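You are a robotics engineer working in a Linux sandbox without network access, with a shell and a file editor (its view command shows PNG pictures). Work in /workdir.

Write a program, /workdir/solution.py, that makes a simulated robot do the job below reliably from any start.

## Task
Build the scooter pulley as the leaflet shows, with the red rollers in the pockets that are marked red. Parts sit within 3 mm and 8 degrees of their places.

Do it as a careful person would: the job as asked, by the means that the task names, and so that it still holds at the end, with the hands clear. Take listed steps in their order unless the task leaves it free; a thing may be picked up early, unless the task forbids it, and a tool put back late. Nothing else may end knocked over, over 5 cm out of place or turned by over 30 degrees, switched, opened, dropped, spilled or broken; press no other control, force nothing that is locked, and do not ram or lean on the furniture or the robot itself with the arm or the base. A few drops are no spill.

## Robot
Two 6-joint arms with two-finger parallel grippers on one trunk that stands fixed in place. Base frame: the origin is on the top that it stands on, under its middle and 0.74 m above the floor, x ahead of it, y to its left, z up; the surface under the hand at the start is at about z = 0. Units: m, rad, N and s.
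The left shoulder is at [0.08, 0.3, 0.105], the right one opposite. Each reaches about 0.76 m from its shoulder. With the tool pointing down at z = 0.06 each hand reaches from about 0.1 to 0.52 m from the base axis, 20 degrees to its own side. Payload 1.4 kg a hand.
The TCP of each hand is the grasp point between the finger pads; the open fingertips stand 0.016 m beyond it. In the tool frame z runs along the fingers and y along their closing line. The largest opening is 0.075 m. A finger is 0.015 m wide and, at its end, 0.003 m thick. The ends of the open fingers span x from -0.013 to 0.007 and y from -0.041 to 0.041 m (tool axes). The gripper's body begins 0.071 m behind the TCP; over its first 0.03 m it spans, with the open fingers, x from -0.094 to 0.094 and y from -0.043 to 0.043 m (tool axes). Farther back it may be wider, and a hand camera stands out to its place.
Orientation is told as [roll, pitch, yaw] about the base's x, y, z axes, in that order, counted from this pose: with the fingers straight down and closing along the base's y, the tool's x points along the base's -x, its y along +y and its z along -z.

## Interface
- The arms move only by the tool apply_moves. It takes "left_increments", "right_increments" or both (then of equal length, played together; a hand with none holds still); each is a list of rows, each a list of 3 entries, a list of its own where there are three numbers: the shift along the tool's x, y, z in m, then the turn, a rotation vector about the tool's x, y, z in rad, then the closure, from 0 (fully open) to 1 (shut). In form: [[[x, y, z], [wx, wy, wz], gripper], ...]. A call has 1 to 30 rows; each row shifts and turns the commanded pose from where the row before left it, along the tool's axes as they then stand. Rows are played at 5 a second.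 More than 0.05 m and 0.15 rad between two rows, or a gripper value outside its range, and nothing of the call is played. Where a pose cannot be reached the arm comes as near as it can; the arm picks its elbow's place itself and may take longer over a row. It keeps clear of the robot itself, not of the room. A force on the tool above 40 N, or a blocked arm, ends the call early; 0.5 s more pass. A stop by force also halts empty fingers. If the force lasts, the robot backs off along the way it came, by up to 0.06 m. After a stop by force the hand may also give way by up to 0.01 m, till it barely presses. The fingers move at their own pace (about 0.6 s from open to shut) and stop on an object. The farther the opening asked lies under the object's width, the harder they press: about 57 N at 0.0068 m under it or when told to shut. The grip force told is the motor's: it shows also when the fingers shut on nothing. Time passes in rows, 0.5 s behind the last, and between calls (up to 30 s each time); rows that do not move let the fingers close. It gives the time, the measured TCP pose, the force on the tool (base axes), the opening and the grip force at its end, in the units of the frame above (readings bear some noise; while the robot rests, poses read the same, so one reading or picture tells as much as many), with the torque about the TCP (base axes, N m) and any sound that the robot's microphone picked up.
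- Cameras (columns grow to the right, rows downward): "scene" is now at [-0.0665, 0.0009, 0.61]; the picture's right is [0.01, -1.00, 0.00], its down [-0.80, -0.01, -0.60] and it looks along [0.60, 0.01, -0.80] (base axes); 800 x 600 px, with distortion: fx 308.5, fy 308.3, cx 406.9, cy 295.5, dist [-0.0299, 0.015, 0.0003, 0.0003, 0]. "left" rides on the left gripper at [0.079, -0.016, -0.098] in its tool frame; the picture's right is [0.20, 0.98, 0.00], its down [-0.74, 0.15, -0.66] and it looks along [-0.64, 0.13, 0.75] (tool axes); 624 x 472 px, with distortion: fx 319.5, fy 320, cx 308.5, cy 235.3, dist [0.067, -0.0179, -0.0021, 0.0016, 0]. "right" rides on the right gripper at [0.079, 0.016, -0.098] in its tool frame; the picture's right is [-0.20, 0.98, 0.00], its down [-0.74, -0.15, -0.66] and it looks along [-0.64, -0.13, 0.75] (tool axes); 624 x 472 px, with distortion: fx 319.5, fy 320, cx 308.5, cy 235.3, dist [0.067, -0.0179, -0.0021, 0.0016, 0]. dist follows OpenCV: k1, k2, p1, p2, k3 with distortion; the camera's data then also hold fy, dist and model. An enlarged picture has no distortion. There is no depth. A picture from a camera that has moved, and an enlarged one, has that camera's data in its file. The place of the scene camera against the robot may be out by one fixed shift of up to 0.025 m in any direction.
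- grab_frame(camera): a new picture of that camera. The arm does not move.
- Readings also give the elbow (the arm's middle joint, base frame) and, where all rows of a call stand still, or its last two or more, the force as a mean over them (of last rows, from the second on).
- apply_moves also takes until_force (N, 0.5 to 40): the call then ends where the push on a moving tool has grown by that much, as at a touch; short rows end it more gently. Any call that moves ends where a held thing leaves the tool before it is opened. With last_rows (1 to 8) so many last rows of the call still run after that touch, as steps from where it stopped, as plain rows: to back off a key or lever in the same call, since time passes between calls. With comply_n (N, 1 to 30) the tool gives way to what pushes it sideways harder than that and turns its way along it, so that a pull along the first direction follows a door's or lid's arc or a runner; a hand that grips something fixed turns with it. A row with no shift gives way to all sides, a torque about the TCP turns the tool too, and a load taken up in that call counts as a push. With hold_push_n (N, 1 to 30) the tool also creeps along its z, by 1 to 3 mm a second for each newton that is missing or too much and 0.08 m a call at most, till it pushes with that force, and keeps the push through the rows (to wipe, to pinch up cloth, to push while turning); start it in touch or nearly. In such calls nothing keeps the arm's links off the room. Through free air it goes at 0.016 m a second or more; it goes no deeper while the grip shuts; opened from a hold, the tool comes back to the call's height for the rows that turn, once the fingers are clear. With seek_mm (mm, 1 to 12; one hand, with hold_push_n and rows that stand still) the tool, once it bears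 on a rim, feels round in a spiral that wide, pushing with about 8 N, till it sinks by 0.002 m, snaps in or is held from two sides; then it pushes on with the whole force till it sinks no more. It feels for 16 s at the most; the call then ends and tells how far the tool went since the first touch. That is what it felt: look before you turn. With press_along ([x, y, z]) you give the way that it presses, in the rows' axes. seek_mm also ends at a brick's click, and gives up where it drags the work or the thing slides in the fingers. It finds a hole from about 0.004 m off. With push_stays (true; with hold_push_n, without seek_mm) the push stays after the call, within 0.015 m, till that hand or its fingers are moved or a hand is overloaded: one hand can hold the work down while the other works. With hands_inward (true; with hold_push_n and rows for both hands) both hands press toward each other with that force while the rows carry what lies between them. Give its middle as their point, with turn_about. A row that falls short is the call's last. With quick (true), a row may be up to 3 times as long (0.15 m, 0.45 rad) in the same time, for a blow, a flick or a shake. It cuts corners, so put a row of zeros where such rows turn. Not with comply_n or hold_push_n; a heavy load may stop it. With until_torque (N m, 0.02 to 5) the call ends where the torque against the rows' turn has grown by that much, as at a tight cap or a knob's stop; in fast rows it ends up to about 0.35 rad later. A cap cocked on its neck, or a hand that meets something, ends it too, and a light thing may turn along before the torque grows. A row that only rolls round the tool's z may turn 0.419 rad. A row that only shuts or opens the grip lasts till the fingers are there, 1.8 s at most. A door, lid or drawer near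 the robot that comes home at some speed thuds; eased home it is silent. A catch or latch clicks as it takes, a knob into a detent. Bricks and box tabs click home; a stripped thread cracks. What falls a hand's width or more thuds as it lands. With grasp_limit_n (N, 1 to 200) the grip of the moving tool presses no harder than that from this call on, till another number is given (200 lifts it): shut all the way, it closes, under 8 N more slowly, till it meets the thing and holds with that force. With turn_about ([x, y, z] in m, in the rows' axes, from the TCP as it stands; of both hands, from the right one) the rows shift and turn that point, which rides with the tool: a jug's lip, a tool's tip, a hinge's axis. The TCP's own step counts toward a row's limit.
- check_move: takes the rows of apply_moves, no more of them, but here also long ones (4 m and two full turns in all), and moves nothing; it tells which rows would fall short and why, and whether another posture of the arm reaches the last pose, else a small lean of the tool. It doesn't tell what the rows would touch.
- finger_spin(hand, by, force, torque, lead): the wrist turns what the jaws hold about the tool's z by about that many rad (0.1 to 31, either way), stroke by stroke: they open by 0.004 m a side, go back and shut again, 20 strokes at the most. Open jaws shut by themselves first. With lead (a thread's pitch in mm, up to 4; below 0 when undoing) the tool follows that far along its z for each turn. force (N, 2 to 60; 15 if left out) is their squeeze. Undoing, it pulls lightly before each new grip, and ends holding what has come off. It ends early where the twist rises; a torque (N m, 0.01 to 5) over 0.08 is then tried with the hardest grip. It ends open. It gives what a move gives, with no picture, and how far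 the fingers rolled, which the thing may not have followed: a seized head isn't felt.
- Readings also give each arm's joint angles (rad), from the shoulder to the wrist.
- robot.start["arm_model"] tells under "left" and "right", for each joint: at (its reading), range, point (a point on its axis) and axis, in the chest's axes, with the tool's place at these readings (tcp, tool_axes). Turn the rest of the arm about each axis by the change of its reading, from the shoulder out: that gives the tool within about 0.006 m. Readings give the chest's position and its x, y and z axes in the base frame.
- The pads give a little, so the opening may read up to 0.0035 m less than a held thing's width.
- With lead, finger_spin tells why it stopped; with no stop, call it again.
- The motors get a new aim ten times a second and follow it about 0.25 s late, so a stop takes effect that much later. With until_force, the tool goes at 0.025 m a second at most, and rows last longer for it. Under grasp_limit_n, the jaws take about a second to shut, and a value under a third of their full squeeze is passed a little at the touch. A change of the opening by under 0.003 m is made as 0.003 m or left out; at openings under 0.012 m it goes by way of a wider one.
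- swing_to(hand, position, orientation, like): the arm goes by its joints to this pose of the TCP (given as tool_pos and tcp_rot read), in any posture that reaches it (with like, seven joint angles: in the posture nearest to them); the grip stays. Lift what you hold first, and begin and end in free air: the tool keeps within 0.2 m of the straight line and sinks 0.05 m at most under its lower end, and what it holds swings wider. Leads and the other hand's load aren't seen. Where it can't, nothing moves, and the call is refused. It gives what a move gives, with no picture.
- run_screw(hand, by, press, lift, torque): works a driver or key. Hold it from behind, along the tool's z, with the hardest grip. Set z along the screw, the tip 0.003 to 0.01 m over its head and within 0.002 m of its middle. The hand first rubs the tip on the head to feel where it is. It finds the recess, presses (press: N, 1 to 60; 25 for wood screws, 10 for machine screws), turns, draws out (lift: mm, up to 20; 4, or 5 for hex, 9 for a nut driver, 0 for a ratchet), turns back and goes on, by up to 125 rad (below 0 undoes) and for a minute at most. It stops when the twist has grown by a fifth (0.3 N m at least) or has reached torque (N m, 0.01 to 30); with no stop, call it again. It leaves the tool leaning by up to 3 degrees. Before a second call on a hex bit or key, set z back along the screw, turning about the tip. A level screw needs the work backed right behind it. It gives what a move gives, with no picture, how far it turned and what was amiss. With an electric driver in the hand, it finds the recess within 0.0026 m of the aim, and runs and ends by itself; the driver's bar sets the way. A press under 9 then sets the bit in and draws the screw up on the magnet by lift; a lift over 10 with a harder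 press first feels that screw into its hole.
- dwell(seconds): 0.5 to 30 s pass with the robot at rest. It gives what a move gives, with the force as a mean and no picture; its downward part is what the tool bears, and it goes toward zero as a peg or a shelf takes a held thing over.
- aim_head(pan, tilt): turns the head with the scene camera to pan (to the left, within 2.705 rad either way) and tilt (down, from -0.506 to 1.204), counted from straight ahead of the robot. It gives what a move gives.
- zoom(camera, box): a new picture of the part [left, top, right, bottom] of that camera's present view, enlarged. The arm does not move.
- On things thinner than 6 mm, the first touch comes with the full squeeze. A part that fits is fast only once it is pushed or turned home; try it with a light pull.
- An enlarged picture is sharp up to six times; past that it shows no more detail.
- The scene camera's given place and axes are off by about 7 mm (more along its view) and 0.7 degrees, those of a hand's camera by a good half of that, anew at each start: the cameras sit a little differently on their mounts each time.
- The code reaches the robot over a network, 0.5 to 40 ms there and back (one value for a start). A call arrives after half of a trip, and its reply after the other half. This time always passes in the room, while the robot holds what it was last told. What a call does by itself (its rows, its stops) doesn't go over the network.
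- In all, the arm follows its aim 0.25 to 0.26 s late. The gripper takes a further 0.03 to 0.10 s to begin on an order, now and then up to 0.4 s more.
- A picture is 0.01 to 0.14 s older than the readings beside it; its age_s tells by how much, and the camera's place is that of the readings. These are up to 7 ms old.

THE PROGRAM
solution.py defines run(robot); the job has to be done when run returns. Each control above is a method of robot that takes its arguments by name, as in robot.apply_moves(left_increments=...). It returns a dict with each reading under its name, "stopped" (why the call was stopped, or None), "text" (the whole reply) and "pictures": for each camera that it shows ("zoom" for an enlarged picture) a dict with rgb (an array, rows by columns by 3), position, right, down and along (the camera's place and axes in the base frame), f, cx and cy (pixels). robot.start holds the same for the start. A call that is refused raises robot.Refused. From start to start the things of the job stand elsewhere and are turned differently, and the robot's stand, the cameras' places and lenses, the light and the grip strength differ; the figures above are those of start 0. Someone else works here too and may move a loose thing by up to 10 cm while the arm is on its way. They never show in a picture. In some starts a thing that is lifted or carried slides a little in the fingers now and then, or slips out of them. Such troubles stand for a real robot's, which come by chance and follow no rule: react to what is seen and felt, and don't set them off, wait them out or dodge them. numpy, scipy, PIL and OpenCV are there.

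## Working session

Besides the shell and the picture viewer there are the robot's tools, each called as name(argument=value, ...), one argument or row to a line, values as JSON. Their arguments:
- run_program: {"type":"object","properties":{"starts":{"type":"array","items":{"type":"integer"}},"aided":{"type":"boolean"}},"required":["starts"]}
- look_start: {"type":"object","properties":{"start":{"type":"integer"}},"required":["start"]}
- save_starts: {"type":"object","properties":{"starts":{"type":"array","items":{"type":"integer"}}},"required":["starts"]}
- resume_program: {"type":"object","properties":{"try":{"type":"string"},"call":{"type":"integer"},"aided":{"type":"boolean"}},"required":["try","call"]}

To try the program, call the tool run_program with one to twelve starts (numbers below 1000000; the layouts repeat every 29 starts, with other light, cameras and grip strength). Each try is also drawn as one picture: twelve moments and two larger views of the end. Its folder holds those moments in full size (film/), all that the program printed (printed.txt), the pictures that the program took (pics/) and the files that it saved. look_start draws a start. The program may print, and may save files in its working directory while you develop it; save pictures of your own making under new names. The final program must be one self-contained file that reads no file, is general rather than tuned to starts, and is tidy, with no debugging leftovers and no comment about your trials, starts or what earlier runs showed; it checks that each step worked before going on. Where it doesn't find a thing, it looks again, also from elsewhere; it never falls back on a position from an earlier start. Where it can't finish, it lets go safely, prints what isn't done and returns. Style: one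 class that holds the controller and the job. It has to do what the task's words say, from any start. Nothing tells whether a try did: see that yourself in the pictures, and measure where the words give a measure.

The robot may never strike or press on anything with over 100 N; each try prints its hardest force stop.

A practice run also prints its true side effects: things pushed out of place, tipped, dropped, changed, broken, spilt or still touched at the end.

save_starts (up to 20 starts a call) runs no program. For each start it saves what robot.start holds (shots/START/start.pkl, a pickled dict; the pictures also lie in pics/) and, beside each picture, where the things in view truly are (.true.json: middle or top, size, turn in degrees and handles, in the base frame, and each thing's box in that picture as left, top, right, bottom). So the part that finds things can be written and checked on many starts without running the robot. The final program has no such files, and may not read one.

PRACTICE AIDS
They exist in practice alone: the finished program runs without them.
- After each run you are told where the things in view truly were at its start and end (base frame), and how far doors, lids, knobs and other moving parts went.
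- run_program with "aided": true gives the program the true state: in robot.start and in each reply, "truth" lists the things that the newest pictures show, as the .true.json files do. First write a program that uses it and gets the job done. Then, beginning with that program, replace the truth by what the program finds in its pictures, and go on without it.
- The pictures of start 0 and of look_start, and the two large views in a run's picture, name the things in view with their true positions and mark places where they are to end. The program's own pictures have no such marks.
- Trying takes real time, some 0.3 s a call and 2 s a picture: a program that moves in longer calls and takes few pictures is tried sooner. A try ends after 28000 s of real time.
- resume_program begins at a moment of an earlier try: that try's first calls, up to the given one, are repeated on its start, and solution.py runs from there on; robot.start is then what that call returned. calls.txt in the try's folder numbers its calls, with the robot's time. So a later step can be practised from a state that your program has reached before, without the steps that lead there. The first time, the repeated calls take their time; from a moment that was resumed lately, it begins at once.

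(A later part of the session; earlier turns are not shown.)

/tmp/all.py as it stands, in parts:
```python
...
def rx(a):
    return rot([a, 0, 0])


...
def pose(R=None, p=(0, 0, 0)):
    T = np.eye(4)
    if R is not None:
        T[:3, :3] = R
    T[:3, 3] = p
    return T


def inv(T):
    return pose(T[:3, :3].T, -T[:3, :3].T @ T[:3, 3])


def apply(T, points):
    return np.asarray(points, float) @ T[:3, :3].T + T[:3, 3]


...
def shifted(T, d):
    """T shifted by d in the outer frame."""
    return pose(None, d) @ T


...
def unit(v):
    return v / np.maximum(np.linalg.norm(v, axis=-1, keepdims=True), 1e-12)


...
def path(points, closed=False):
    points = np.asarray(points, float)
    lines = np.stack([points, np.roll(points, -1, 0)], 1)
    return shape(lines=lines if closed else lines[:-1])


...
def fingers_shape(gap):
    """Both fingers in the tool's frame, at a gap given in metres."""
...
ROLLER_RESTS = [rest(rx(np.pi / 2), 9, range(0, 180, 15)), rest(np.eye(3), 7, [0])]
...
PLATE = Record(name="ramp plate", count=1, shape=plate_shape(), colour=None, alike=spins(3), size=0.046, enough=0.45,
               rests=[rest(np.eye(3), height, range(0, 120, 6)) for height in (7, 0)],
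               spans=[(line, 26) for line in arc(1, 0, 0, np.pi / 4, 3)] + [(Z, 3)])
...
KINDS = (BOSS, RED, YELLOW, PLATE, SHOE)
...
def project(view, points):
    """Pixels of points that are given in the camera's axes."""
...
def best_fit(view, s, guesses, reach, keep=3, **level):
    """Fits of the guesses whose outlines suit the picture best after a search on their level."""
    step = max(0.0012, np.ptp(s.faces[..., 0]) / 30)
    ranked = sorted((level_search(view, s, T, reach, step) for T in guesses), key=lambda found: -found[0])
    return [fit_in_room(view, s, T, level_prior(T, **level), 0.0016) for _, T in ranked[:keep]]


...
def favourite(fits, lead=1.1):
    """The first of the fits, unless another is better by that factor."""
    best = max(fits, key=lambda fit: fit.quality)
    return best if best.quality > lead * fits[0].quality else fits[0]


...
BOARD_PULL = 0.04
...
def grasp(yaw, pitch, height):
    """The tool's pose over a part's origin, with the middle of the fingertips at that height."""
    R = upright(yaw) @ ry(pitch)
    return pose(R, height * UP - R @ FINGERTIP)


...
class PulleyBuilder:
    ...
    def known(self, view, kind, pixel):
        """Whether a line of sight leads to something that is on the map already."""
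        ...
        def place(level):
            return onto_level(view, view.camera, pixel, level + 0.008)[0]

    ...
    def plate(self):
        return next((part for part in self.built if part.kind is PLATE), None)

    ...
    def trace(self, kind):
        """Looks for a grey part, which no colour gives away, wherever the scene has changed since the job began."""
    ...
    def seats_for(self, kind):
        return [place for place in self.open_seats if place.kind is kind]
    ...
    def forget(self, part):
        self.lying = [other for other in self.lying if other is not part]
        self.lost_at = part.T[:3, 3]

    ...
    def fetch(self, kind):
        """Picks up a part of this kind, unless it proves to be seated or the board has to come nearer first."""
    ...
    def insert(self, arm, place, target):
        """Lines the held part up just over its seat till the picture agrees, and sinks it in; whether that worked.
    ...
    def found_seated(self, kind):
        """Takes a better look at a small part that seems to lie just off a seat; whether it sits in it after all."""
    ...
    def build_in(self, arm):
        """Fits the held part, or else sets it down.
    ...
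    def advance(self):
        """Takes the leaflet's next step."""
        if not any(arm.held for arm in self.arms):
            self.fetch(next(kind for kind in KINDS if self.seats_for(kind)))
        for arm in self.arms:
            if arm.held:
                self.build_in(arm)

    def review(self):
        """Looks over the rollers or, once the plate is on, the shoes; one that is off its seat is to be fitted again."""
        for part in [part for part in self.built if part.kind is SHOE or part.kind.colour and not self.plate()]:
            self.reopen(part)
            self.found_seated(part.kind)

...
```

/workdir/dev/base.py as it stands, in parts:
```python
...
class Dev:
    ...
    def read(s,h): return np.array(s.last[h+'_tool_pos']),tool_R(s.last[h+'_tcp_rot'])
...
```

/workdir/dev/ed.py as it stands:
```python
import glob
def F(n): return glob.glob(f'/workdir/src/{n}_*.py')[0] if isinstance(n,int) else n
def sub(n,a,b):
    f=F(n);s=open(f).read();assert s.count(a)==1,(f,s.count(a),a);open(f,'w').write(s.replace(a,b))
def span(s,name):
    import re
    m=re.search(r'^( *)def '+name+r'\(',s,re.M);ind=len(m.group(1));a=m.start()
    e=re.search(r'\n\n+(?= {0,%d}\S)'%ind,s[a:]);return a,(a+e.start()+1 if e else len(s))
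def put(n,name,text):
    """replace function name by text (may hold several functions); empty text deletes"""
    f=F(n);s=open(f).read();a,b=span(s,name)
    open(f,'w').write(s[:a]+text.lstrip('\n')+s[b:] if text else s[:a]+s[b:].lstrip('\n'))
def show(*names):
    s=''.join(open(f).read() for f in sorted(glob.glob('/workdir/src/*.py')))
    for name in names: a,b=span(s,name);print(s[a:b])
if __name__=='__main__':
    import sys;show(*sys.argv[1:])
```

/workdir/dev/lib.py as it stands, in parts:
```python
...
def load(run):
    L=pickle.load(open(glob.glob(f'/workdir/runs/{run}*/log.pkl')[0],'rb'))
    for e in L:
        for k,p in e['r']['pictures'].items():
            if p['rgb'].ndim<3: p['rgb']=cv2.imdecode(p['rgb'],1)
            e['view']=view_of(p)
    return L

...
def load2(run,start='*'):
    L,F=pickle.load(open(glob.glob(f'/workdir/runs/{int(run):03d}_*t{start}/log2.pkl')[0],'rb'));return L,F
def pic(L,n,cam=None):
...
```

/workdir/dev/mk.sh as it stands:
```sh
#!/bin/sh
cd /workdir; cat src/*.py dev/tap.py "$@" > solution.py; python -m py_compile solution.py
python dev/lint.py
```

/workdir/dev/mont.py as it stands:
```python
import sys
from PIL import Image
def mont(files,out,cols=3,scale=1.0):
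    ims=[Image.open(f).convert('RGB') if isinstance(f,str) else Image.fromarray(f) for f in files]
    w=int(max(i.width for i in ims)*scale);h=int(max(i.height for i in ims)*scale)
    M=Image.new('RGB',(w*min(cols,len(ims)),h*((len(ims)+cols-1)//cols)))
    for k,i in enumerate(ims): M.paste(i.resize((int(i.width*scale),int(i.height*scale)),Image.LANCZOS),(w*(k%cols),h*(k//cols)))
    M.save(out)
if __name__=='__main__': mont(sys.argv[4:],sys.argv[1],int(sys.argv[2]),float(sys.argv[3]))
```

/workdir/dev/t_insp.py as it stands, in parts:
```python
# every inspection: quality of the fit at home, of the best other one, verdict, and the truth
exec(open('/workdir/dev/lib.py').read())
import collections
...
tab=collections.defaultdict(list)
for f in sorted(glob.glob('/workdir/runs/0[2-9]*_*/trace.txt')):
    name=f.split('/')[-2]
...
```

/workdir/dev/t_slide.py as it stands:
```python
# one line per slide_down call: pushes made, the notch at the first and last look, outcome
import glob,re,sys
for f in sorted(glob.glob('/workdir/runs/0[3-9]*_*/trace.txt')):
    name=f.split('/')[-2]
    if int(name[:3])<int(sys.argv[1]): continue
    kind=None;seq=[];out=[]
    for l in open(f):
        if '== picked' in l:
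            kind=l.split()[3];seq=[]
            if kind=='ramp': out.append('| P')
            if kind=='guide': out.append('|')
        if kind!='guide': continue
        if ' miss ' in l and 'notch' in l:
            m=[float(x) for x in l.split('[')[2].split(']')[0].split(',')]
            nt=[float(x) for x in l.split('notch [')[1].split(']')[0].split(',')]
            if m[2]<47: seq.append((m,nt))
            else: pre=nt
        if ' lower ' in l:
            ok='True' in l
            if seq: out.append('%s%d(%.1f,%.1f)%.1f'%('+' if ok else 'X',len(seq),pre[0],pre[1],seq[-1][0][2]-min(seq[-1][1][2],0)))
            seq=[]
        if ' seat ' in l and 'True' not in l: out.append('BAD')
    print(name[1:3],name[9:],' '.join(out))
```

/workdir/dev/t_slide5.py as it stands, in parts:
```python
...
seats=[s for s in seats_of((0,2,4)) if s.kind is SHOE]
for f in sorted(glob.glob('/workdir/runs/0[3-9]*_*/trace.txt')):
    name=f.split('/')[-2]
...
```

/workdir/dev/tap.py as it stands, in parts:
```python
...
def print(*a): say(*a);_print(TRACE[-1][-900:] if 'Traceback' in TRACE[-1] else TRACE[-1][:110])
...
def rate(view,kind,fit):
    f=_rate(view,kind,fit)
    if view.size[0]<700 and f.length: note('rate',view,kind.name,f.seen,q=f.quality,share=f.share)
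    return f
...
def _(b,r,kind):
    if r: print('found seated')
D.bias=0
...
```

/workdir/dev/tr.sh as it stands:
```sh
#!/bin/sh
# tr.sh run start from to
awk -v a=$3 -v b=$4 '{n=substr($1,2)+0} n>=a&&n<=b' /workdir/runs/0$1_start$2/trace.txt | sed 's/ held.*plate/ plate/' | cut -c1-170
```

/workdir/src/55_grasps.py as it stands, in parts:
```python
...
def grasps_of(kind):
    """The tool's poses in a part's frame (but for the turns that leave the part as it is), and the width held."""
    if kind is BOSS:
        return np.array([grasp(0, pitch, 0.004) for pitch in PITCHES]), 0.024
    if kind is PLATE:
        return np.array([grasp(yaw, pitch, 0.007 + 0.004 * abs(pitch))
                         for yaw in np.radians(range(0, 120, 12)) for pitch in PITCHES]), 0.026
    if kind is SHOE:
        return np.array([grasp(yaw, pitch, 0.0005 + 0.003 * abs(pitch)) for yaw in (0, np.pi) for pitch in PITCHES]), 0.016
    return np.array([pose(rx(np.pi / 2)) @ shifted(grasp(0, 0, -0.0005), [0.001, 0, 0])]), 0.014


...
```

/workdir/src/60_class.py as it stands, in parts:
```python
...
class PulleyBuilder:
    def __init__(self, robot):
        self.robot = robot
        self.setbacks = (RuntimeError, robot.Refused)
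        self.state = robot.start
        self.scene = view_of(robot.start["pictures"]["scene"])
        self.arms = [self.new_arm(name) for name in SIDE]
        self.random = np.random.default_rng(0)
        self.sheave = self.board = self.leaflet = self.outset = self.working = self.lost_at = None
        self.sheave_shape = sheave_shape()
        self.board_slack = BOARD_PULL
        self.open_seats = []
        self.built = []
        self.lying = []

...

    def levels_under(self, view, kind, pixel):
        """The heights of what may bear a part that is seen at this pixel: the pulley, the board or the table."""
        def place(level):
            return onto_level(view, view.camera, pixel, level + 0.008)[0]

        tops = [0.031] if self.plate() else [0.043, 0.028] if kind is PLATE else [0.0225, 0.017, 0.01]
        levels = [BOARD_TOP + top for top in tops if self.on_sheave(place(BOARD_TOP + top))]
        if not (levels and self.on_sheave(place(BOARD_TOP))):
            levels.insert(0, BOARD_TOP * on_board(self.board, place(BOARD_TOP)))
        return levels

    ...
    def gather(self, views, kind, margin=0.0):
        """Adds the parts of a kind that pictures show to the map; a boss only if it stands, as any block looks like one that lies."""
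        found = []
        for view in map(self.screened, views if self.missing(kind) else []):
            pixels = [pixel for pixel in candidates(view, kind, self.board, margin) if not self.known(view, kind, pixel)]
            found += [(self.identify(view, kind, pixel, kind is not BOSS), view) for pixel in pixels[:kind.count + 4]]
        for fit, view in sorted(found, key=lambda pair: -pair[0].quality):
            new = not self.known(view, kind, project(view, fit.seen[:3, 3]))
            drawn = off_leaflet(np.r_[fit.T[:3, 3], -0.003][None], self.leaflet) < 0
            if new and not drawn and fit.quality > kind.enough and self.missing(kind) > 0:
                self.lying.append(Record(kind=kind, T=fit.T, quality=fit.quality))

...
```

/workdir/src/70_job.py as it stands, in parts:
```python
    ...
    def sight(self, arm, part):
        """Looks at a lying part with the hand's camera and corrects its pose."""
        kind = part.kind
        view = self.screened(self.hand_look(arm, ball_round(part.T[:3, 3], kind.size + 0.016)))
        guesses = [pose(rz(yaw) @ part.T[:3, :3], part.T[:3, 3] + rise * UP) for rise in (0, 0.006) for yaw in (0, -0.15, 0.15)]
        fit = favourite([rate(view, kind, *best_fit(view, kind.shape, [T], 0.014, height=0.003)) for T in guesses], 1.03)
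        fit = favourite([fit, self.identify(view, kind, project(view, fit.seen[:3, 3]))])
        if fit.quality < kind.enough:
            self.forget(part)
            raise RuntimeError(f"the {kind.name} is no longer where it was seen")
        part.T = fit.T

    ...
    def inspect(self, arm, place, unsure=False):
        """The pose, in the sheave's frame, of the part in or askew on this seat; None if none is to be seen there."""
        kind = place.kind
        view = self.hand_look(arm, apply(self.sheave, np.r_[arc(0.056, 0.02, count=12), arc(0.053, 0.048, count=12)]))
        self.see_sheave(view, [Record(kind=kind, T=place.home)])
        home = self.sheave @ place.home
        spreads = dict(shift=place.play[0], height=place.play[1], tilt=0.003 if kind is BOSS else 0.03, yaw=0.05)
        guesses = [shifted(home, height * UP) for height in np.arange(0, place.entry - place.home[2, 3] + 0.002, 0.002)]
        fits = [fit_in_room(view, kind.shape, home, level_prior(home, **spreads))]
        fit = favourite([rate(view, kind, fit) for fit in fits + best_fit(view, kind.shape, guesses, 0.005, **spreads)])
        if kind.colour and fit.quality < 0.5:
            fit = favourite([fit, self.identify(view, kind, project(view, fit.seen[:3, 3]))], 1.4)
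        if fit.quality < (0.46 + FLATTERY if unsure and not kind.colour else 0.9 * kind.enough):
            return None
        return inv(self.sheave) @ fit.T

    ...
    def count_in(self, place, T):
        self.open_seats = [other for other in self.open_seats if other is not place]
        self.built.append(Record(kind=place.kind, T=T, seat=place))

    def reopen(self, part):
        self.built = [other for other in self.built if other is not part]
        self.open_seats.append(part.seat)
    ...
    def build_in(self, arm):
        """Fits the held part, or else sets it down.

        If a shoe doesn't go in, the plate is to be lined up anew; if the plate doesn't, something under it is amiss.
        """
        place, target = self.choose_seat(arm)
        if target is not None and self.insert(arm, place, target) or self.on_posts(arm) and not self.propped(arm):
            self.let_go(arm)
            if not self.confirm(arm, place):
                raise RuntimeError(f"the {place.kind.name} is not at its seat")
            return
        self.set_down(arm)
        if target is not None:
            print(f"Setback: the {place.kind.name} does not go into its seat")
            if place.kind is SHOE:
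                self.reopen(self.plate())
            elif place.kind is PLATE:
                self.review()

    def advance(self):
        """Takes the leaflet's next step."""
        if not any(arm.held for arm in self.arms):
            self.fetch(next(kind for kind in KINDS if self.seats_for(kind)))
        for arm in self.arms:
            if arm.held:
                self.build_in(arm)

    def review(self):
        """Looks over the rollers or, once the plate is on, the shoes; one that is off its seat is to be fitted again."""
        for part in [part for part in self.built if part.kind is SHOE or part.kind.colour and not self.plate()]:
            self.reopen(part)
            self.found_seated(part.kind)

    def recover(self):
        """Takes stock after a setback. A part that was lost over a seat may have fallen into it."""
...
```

```bash
cd /workdir && cat > /tmp/e.py <<'EOF'
import sys;sys.path.insert(0,'dev')
from ed import *
sub(70,'''        fit = favourite([rate(view, kind, fit) for fit in fits + best_fit(view, kind.shape, guesses, 0.005, **spreads)])
''','''        fit = favourite([rate(view, kind, fit) for fit in fits + best_fit(view, kind.shape, guesses, 0.005, **spreads)], 1.25)
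''')
sub(70,'''        if fit.quality < kind.enough:
            self.forget(part)''','''        if fit.quality < kind.enough or self.built_at(kind, fit.T):
            self.forget(part)''')
sub(70,'''        self.built.append(Record(kind=place.kind, T=T, seat=place))
''','''        self.built.append(Record(kind=place.kind, T=T, seat=place))
        self.lying = [part for part in self.lying if not self.built_at(part.kind, part.T)]
        self.reviewed &= place.kind.rests is not ROLLER_RESTS
''')
sub(60,'''    def levels_under(''','''    def built_at(self, kind, T):
        """Whether a part that is seen at T is one of those built in."""
        return any(np.linalg.norm((self.sheave @ part.T - T)[:3, 3]) < 0.013 for part in self.built if part.kind is kind)

    def levels_under(''')
sub(60,'''            new = not self.known(view, kind, project(view, fit.seen[:3, 3]))
''','''            new = not self.known(view, kind, project(view, fit.seen[:3, 3])) and not self.built_at(kind, fit.T)
''')
sub(60,'''        self.board_slack = BOARD_PULL
''','''        self.board_slack = BOARD_PULL
        self.reviewed = False
''')
sub(70,'''            elif place.kind is PLATE:
                self.review()
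''','''            elif place.kind is PLATE:
                self.reviewed = False
''')
put(70,'advance','''    def advance(self):
        """Takes the leaflet's next step; the rollers are looked over once more before the plate hides them."""
        kind = next(kind for kind in KINDS if self.seats_for(kind))
        if kind is PLATE and not self.reviewed:
            self.review()
        elif not any(arm.held for arm in self.arms):
            self.fetch(kind)
        for arm in self.arms:
            if arm.held:
                self.build_in(arm)
''')
sub(70,'''            self.found_seated(part.kind)
''','''            self.found_seated(part.kind)
        self.reviewed = True
''')
EOF
python /tmp/e.py && sed -i "s/if r: print('found seated')/if r: say('found seated')/" dev/tap.py && sh dev/mk.sh; python dev/t_slide.py 34; sh dev/tr.sh 34 31 215 400 | cut -c1-150
```

```text
34 31 | P | +1(0.5,0.0)36.2 | +1(0.4,-0.7)35.9 | X6(-0.1,-0.3)38.2 X6(-0.8,-0.8)38.1 | P | +1(0.3,-0.2)35.0
34 55 | P | +2(0.3,-0.2)36.7 | +3(0.2,1.0)34.9 | +3(-0.6,-0.1)33.0
34 61 | P | +1(0.2,-0.4)36.5 | +2(0.5,-0.0)33.4 | | +1(-0.0,0.3)35.3
34 62 | P | +4(0.1,-0.3)34.6 | +1(-0.0,0.0)35.1 | +1(-0.1,0.0)33.8
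34 70 | P | +1(0.4,-0.2)34.2 | +1(0.0,-0.1)34.0 | +1(-0.0,-0.4)34.1
34 72 | P | +2(0.4,-0.0)33.9 | +2(0.4,0.8)34.8 | +2(-0.6,-0.6)34.5
34 75 | P | +2(0.4,-0.5)33.9 | +2(0.1,0.6)34.1 | +2(-0.2,-0.8)33.9
34 88 | P | P | P | +5(-0.8,-0.6)33.7 | | +1(0.2,0.7)35.6 | | +3(0.0,0.9)37.0
[217]   seat True [-0.5,0.5,28.4,0.1,0.2,-0.1] 0.66 [0.74 0.74 0.71] 
[221] sight gui0.87[-110.7,3.9,7.2]/0
[223] == picked guide shoe left  cost 0.43 gap 15.2 at [-4.7,0.0,16.7] t 410.2
[226]   miss [-0.1,0.1,69.3,0.3,0.1,-0.2] q 0.71 0.8 plate [-0.5,0.4,28.9,-0.0,0.2,-0.1] notch [0.6,0.1,0.5]
[228]   miss [-1.9,-0.1,53.3,-0.8,0.2,0.2] q 0.74 0.83 plate [-0.5,0.3,29.2,0.1,-0.4,-0.2] notch [0.5,0.1,0.6]
[230]   miss [0.2,-0.6,52.3,-0.2,0.5,0.0] q 0.75 0.83 plate [-0.4,0.3,29.3,0.1,-0.3,-0.2] notch [0.5,0.0,0.7]
[234]   miss [2.9,-0.2,36.2,-0.1,0.1,0.2] q 0.79 0.78 plate [-0.4,0.1,29.3,-0.6,-1.1,-0.1] notch [0.3,0.3,0.0]
[234]   lower True [2.9,-0.2,36.2,-0.1,0.1,0.2] [1.5, 0.1, 1.2]
[239]   seat True [2.1,-0.2,35.9,2.4,2.7,0.3] 0.75 [0.78 0.78 0.78 0.78 0.66 0.79 0.76 0.77 0.75] plate [-0.4,-0.2,28.6,0.2,0.2,-0.5] notch [-0.0,0.1,
[243] sight gui0.88[-247.7,186.5,10.0]/1
[245] == picked guide shoe left  cost 0.66 gap 15.2 at [-5.0,0.0,14.7] t 445.7
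[249]   miss [-0.5,-1.0,66.3,0.6,-0.6,0.1] q 0.71 0.8 plate [-0.4,-0.3,28.3,-0.3,-0.2,-0.4] notch [0.4,-0.5,-0.1]
[252]   miss [-0.2,0.4,51.3,0.1,0.3,-0.5] q 0.72 0.81 plate [-0.4,-0.2,28.3,-0.4,-0.1,-0.7] notch [0.4,-0.7,-0.0]
[256]   miss [2.3,-0.5,35.2,-0.2,1.3,0.6] q 0.72 0.82 plate [-0.2,-0.1,28.6,1.2,-0.3,-0.1] notch [0.1,-0.2,-0.7]
[256]   lower True [2.3,-0.5,35.2,-0.2,1.3,0.6] [1.1, -0.8, 3.8]
[261]   seat True [3.2,0.1,33.4,1.1,-0.2,0.6] 0.72 [0.74 0.74 0.75 0.74 0.74 0.85 0.84 0.82 0.81] plate [-0.3,-0.3,28.4,-0.2,-0.2,0.1] notch [0.4,-0.0
[265] sight gui0.88[-102.9,-73.5,7.1]/0
[270] == picked guide shoe left  cost 0.8 gap 15.2 at [-5.7,-0.0,12.9] t 489.4
[274]   miss [1.4,-2.2,67.0,0.4,-0.3,-0.1] q 0.73 0.79 plate [-0.1,-0.2,28.6,-0.1,-0.1,-0.2] notch [-0.1,-0.3,0.1]
[279]   miss [0.9,0.1,53.6,0.0,0.2,-0.0] q 0.72 0.79 plate [-0.1,-0.2,28.5,-0.0,-0.1,-0.2] notch [-0.1,-0.3,0.1]
[283]   miss [2.9,-0.4,37.2,-0.3,0.0,-0.7] q 0.68 0.82 plate [-0.3,-0.4,28.8,0.2,1.8,-0.5] notch [-0.3,-0.7,-1.0]
[287]   miss [2.9,-0.5,36.8,0.1,0.5,0.6] q 0.68 0.79 plate [-0.7,-0.3,29.2,-0.1,2.8,-0.4] notch [-0.8,-0.6,-1.3]
[291]   miss [2.8,-0.5,37.0,-0.2,0.9,0.4] q 0.69 0.8 plate [-0.8,-0.2,28.9,-0.3,2.1,0.1] notch [-0.8,-0.1,-1.1]
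[295]   miss [2.8,-0.5,36.7,-0.2,0.8,0.5] q 0.68 0.8 plate [-0.8,-0.3,29.2,-0.3,3.0,0.6] notch [-0.8,0.1,-1.4]
[299]   miss [3.1,-0.0,37.6,-0.5,1.0,0.4] q 0.69 0.77 plate [-0.8,-0.1,28.7,-0.2,1.6,0.7] notch [-0.8,0.4,-0.9]
[303]   miss [2.8,-0.5,37.1,-0.3,1.1,-0.3] q 0.68 0.78 plate [-0.8,-0.3,28.8,-0.2,2.0,0.6] notch [-0.8,0.1,-1.1]
[304]   lower False [1.8,1.5,42.0,-0.3,0.1,-0.0] [-1.4, 0.5, -0.7]
[306]   miss [1.2,-0.5,52.0,0.1,0.2,0.0] q 0.72 0.75 plate [-0.8,-0.4,28.4,-0.1,-0.0,-0.4] notch [-0.8,-0.8,-0.0]
[310]   miss [2.9,-0.5,37.0,-0.1,0.2,-0.4] q 0.68 0.79 plate [-0.9,-0.4,28.8,-0.2,2.0,-0.7] notch [-0.9,-0.9,-1.1]
[314]   miss [2.9,-0.5,37.1,-0.1,0.5,0.3] q 0.67 0.8 plate [-0.8,-0.4,28.8,-0.2,1.9,-0.3] notch [-0.9,-0.6,-1.0]
[318]   miss [2.9,-0.5,37.2,0.2,0.7,-0.1] q 0.68 0.79 plate [-0.8,-0.4,28.8,-0.1,1.8,-0.3] notch [-0.8,-0.6,-1.0]
[322]   miss [2.9,-0.5,36.5,0.0,1.0,0.1] q 0.68 0.8 plate [-0.8,-0.4,29.6,-0.2,3.6,-0.0] notch [-0.9,-0.4,-1.5]
[326]   miss [2.8,-0.5,36.5,-0.2,0.9,-0.3] q 0.69 0.83 plate [-0.9,-0.4,29.6,-0.2,3.7,-0.0] notch [-1.0,-0.5,-1.5]
[330]   miss [3.0,-0.5,37.1,0.0,1.1,0.2] q 0.69 0.8 plate [-0.8,-0.4,28.9,-0.1,2.0,0.0] notch [-0.8,-0.4,-1.0]
[331]   lower False [1.5,0.9,41.4,0.6,-0.6,-0.1] [-2.2, 1.4, -0.5]
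[338] Setback: the guide shoe does not go into its seat
[342] sight ram0.67[-1.9,-1.4,29.9]/0
[344] == picked ramp plate left  cost 0.5 gap 25.1 at [-5.1,-0.0,22.2] t 637.1
[345]   miss [0.4,-1.3,28.6,-0.0,-0.1,-1.6] q 0.73 0.68 held [0.3,-0.1,0.3,0.4,0.2,0.7]  
[348]   miss [-0.8,0.1,28.6,0.3,0.0,0.3] q 0.75 0.68 held [0.2,-0.2,0.3,0.3,0.1,0.4]  
[351]   miss [0.8,-0.6,28.5,0.1,-0.1,0.3] q 0.74 0.68 held [0.3,-0.1,0.3,0.3,0.1,0.3]  
[354]   miss [0.2,1.1,28.5,0.2,-0.1,0.3] q 0.73 0.67 held [0.2,-0.1,0.3,0.2,0.1,0.3]  
[359]   miss [0.6,-1.2,28.6,0.1,-0.1,-0.4] q 0.73 0.69 held [0.2,-0.1,0.3,0.3,0.2,0.7]  
[361]   miss [0.1,-0.4,29.3,-0.1,0.0,0.4] q 0.74 0.69 held [0.2,-0.1,0.4,0.2,0.1,0.4]  
[366]   seat True [0.1,-0.2,28.5,-0.2,0.0,-0.3] 0.73 [0.68 0.68 0.69] 
[370] sight gui0.87[-88.2,93.6,6.9]/0
[372] == picked guide shoe left  cost 0.3 gap 15.2 at [-4.8,0.0,15.0] t 689.7
[375]   miss [3.3,-1.5,67.0,0.4,-0.3,0.4] q 0.76 0.85 plate [0.3,-0.2,28.5,0.0,-0.2,-0.1] notch [0.3,-0.2,0.1]
[379]   miss [1.5,0.4,52.2,0.4,-0.1,0.1] q 0.76 0.83 plate [0.3,-0.2,28.4,-0.0,-0.2,-0.1] notch [0.3,-0.2,0.1]
[384]   miss [3.3,-0.1,35.0,-0.7,0.6,-0.7] q 0.76 0.81 plate [0.2,-0.2,28.3,0.0,-0.3,-0.5] notch [0.2,-0.5,0.0]
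[384]   lower True [3.3,-0.1,35.0,-0.7,0.6,-0.7] [0.1, 0.5, -0.7]
[389]   seat True [2.7,-0.1,33.5,-1.1,0.7,1.2] 0.71 [0.63 0.81 0.81 0.8  0.82] plate [-0.1,-0.3,28.3,-0.1,0.1,-0.5] notch [-0.1,-0.6,-0.3]
[392]   seat True [2.1,0.2,33.8,1.5,-0.8,-0.4] 0.72 [0.69 0.87 0.87 0.85 0.85] plate [-0.1,-0.4,28.2,-0.2,0.3,-0.4] notch [-0.1,-0.7,-0.5]
[392] found seated
[395]   seat True [3.0,-0.7,33.0,-0.7,-0.3,-0.1] 0.75 [0.69 0.84 0.84 0.82 0.8 ] plate [-0.1,-0.2,28.4,0.1,-0.2,-0.5] notch [-0.1,-0.6,-0.0]
[395] found seated
[398]   seat True [2.6,-0.1,33.3,-0.4,1.0,0.8] 0.72 [0.65 0.8  0.79 0.8  0.78] plate [0.0,-0.3,28.4,-0.0,0.0,-0.6] notch [0.0,-0.7,-0.1]
[398] found seated
[398] The pulley is built.
```

```bash
cd /workdir && cat > dev/t_slide6.py <<'EOF'
# how far the fingertips stand below a held shoe's shoulders, against the heights reached
exec(open('/workdir/dev/lib.py').read())
import collections
rows=[]
for f in sorted(glob.glob('/workdir/runs/0[3-9]*_*/trace.txt')):
    name=f.split('/')[-2]
    if int(name[:3])<int(sys.argv[1]): continue
    L,F=pickle.load(open(f.replace('trace.txt','log2.pkl'),'rb'))
    by={g['call']:g for g in F if g['tag']=='load'}
    kind=None;cur=None
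    for l in open(f):
        if '== picked' in l:
            kind=l.split()[3]
            if kind=='guide': cur=[name[1:3]+'/'+name[9:]+l.split()[0],[],[]];rows.append(cur)
        if kind!='guide' or ' miss ' not in l or 'notch' not in l: continue
        n=int(l[1:].split(']')[0])
        nt=[float(x) for x in l.split('notch [')[1].split(']')[0].split(',')]
        m=[float(x) for x in l.split('[')[2].split(']')[0].split(',')]
        if m[2]>47: continue
        g=by[n];eye=inv(pose(rx(np.pi/2)))@g['camera'];T=shifted(eye@g['seen'],0.0015*unit(eye[:3,3]*[1,0,1]))
        tips=apply(inv(T),fingers_shape(0.016).lines)[...,2].min()
        cur[1].append(-2.5-tips*1e3);cur[2].append(round(m[2]-min(nt[2],0),1))
for r in sorted([r for r in rows if r[1]],key=lambda r:-np.median(r[1]))[:32]: print(r[0],'reach %.1f'%np.median(r[1]),r[2])
print(np.percentile([np.median(r[1]) for r in rows if r[1]],[5,25,50,75,95]))
EOF
python dev/t_slide6.py 30
```

```text
31/39[242] reach 99.0 [35.5]
33/45[275] reach 89.3 [36.0]
34/31[245] reach 82.8 [35.9]
33/48[273] reach 80.6 [34.8]
30/57[228] reach 80.5 [34.7]
34/70[234] reach 79.9 [34.0]
33/46[482] reach 79.3 [38.8, 35.2]
33/52[234] reach 78.9 [34.6]
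33/58[232] reach 78.5 [39.3, 35.3]
31/33[232] reach 77.6 [39.1, 39.0, 34.9]
34/75[262] reach 77.6 [38.8, 34.1]
32/44[402] reach 77.4 [39.0, 35.2]
33/50[252] reach 77.2 [38.7, 38.5, 35.4]
33/30[523] reach 76.9 [36.2]
31/36[263] reach 76.3 [38.9, 39.0, 38.7, 34.9]
30/30[539] reach 75.9 [40.1, 37.4]
31/40[247] reach 75.5 [39.6, 34.7]
33/47[301] reach 75.4 [38.9, 34.5]
31/37[280] reach 75.3 [39.5, 35.4]
32/35[426] reach 74.8 [37.3, 37.3, 37.6, 34.7]
30/51[205] reach 74.7 [34.8]
34/72[243] reach 74.6 [38.7, 34.8]
33/30[409] reach 74.1 [40.2, 40.2, 39.9, 39.4, 39.8, 39.8, 35.7]
31/41[281] reach 74.0 [38.9, 36.7, 38.7, 38.9, 37.0, 38.7, 36.9, 36.9, 36.8, 37.6, 38.5, 38.8, 37.5, 36.8, 37.0, 37.8, 37.1, 39.1]
34/88[484] reach 73.5 [39.4, 39.2, 38.9, 38.9, 33.7]
31/38[405] reach 73.4 [39.4, 39.6, 34.8]
34/55[347] reach 73.1 [38.5, 38.6, 34.9]
33/49[257] reach 72.9 [38.7, 38.4, 33.8]
34/62[227] reach 72.8 [39.2, 38.9, 39.1, 34.6]
34/72[268] reach 72.6 [39.3, 34.5]
34/88[588] reach 72.5 [37.5, 37.2, 37.0]
34/55[322] reach 72.5 [38.0, 36.7]
[64.5571 67.932  70.0495 72.5475 79.3533]
```

```bash
cd /workdir && python - <<'EOF'
s=open('dev/t_slide6.py').read()
s=s.replace("    kind=None;cur=None","    cam={g['call']:g['camera'] for g in F if g['tag']=='rate' and g['name']=='guide shoe'}\n    kind=None;cur=None").replace("@g['camera'];","@cam[n];")
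open('dev/t_slide6.py','w').write(s)
EOF
python dev/t_slide6.py 30
```

```text
34/31[270] reach 3.8 [38.2, 38.1, 38.1, 38.1, 38.5, 38.2, 38.1, 38.1, 38.2, 38.0, 38.0, 38.1]
30/83[399] reach 2.7 [37.4, 36.1]
31/41[281] reach 2.2 [38.9, 36.7, 38.7, 38.9, 37.0, 38.7, 36.9, 36.9, 36.8, 37.6, 38.5, 38.8, 37.5, 36.8, 37.0, 37.8, 37.1, 39.1]
30/27[512] reach 2.1 [39.3, 39.7, 39.1, 39.1, 37.1, 36.7, 37.0, 39.6, 37.5, 36.1]
33/43[276] reach 1.8 [38.9, 38.6, 38.6, 38.4, 38.5, 37.6, 36.7]
31/33[201] reach 1.8 [36.6, 36.5, 36.5, 36.5, 36.1]
34/61[209] reach 1.7 [36.5]
33/49[232] reach 1.7 [35.3]
30/27[620] reach 1.6 [35.8]
30/30[451] reach 1.5 [35.2]
34/88[538] reach 1.3 [35.6]
33/30[523] reach 1.1 [36.2]
34/31[245] reach 1.1 [35.9]
33/58[208] reach 1.0 [35.7]
31/40[227] reach 1.0 [35.6]
33/52[212] reach 1.0 [35.6]
31/38[330] reach 0.9 [39.5, 35.1]
32/44[430] reach 0.9 [34.8]
34/31[223] reach 0.9 [36.2]
33/46[317] reach 0.9 [38.8, 38.9, 38.8, 38.9, 38.8, 38.8, 39.3, 39.1, 39.1, 39.0, 39.0, 39.0, 39.2, 39.1, 39.1, 39.0, 39.0, 39.0]
33/46[450] reach 0.9 [39.0, 39.1, 35.4]
31/33[264] reach 0.8 [38.0, 37.7, 35.4]
34/62[260] reach 0.8 [35.1]
30/83[440] reach 0.8 [35.0]
31/37[280] reach 0.8 [39.5, 35.4]
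30/27[661] reach 0.7 [37.7, 37.4, 37.2, 36.6, 36.8, 36.4, 36.1]
33/43[523] reach 0.7 [38.9, 35.6]
30/53[228] reach 0.7 [35.2]
30/30[378] reach 0.7 [39.5, 39.5, 38.9, 38.9, 39.0, 38.9, 38.4, 38.4, 38.4, 35.3]
33/45[232] reach 0.7 [34.7]
30/30[539] reach 0.7 [40.1, 37.4]
33/46[294] reach 0.6 [35.1]
[-1.7383 -0.8356 -0.1487  0.6736  1.6893]
```

```bash
cd /workdir && cat > /tmp/e.py <<'EOF'
import sys;sys.path.insert(0,'dev')
from ed import *
sub(55,'grasp(yaw, pitch, 0.0005 + 0.003 * abs(pitch))','grasp(yaw, pitch, 0.001 + 0.0045 * abs(pitch))')
EOF
python /tmp/e.py && sh dev/mk.sh
```

```text
(no output)
```

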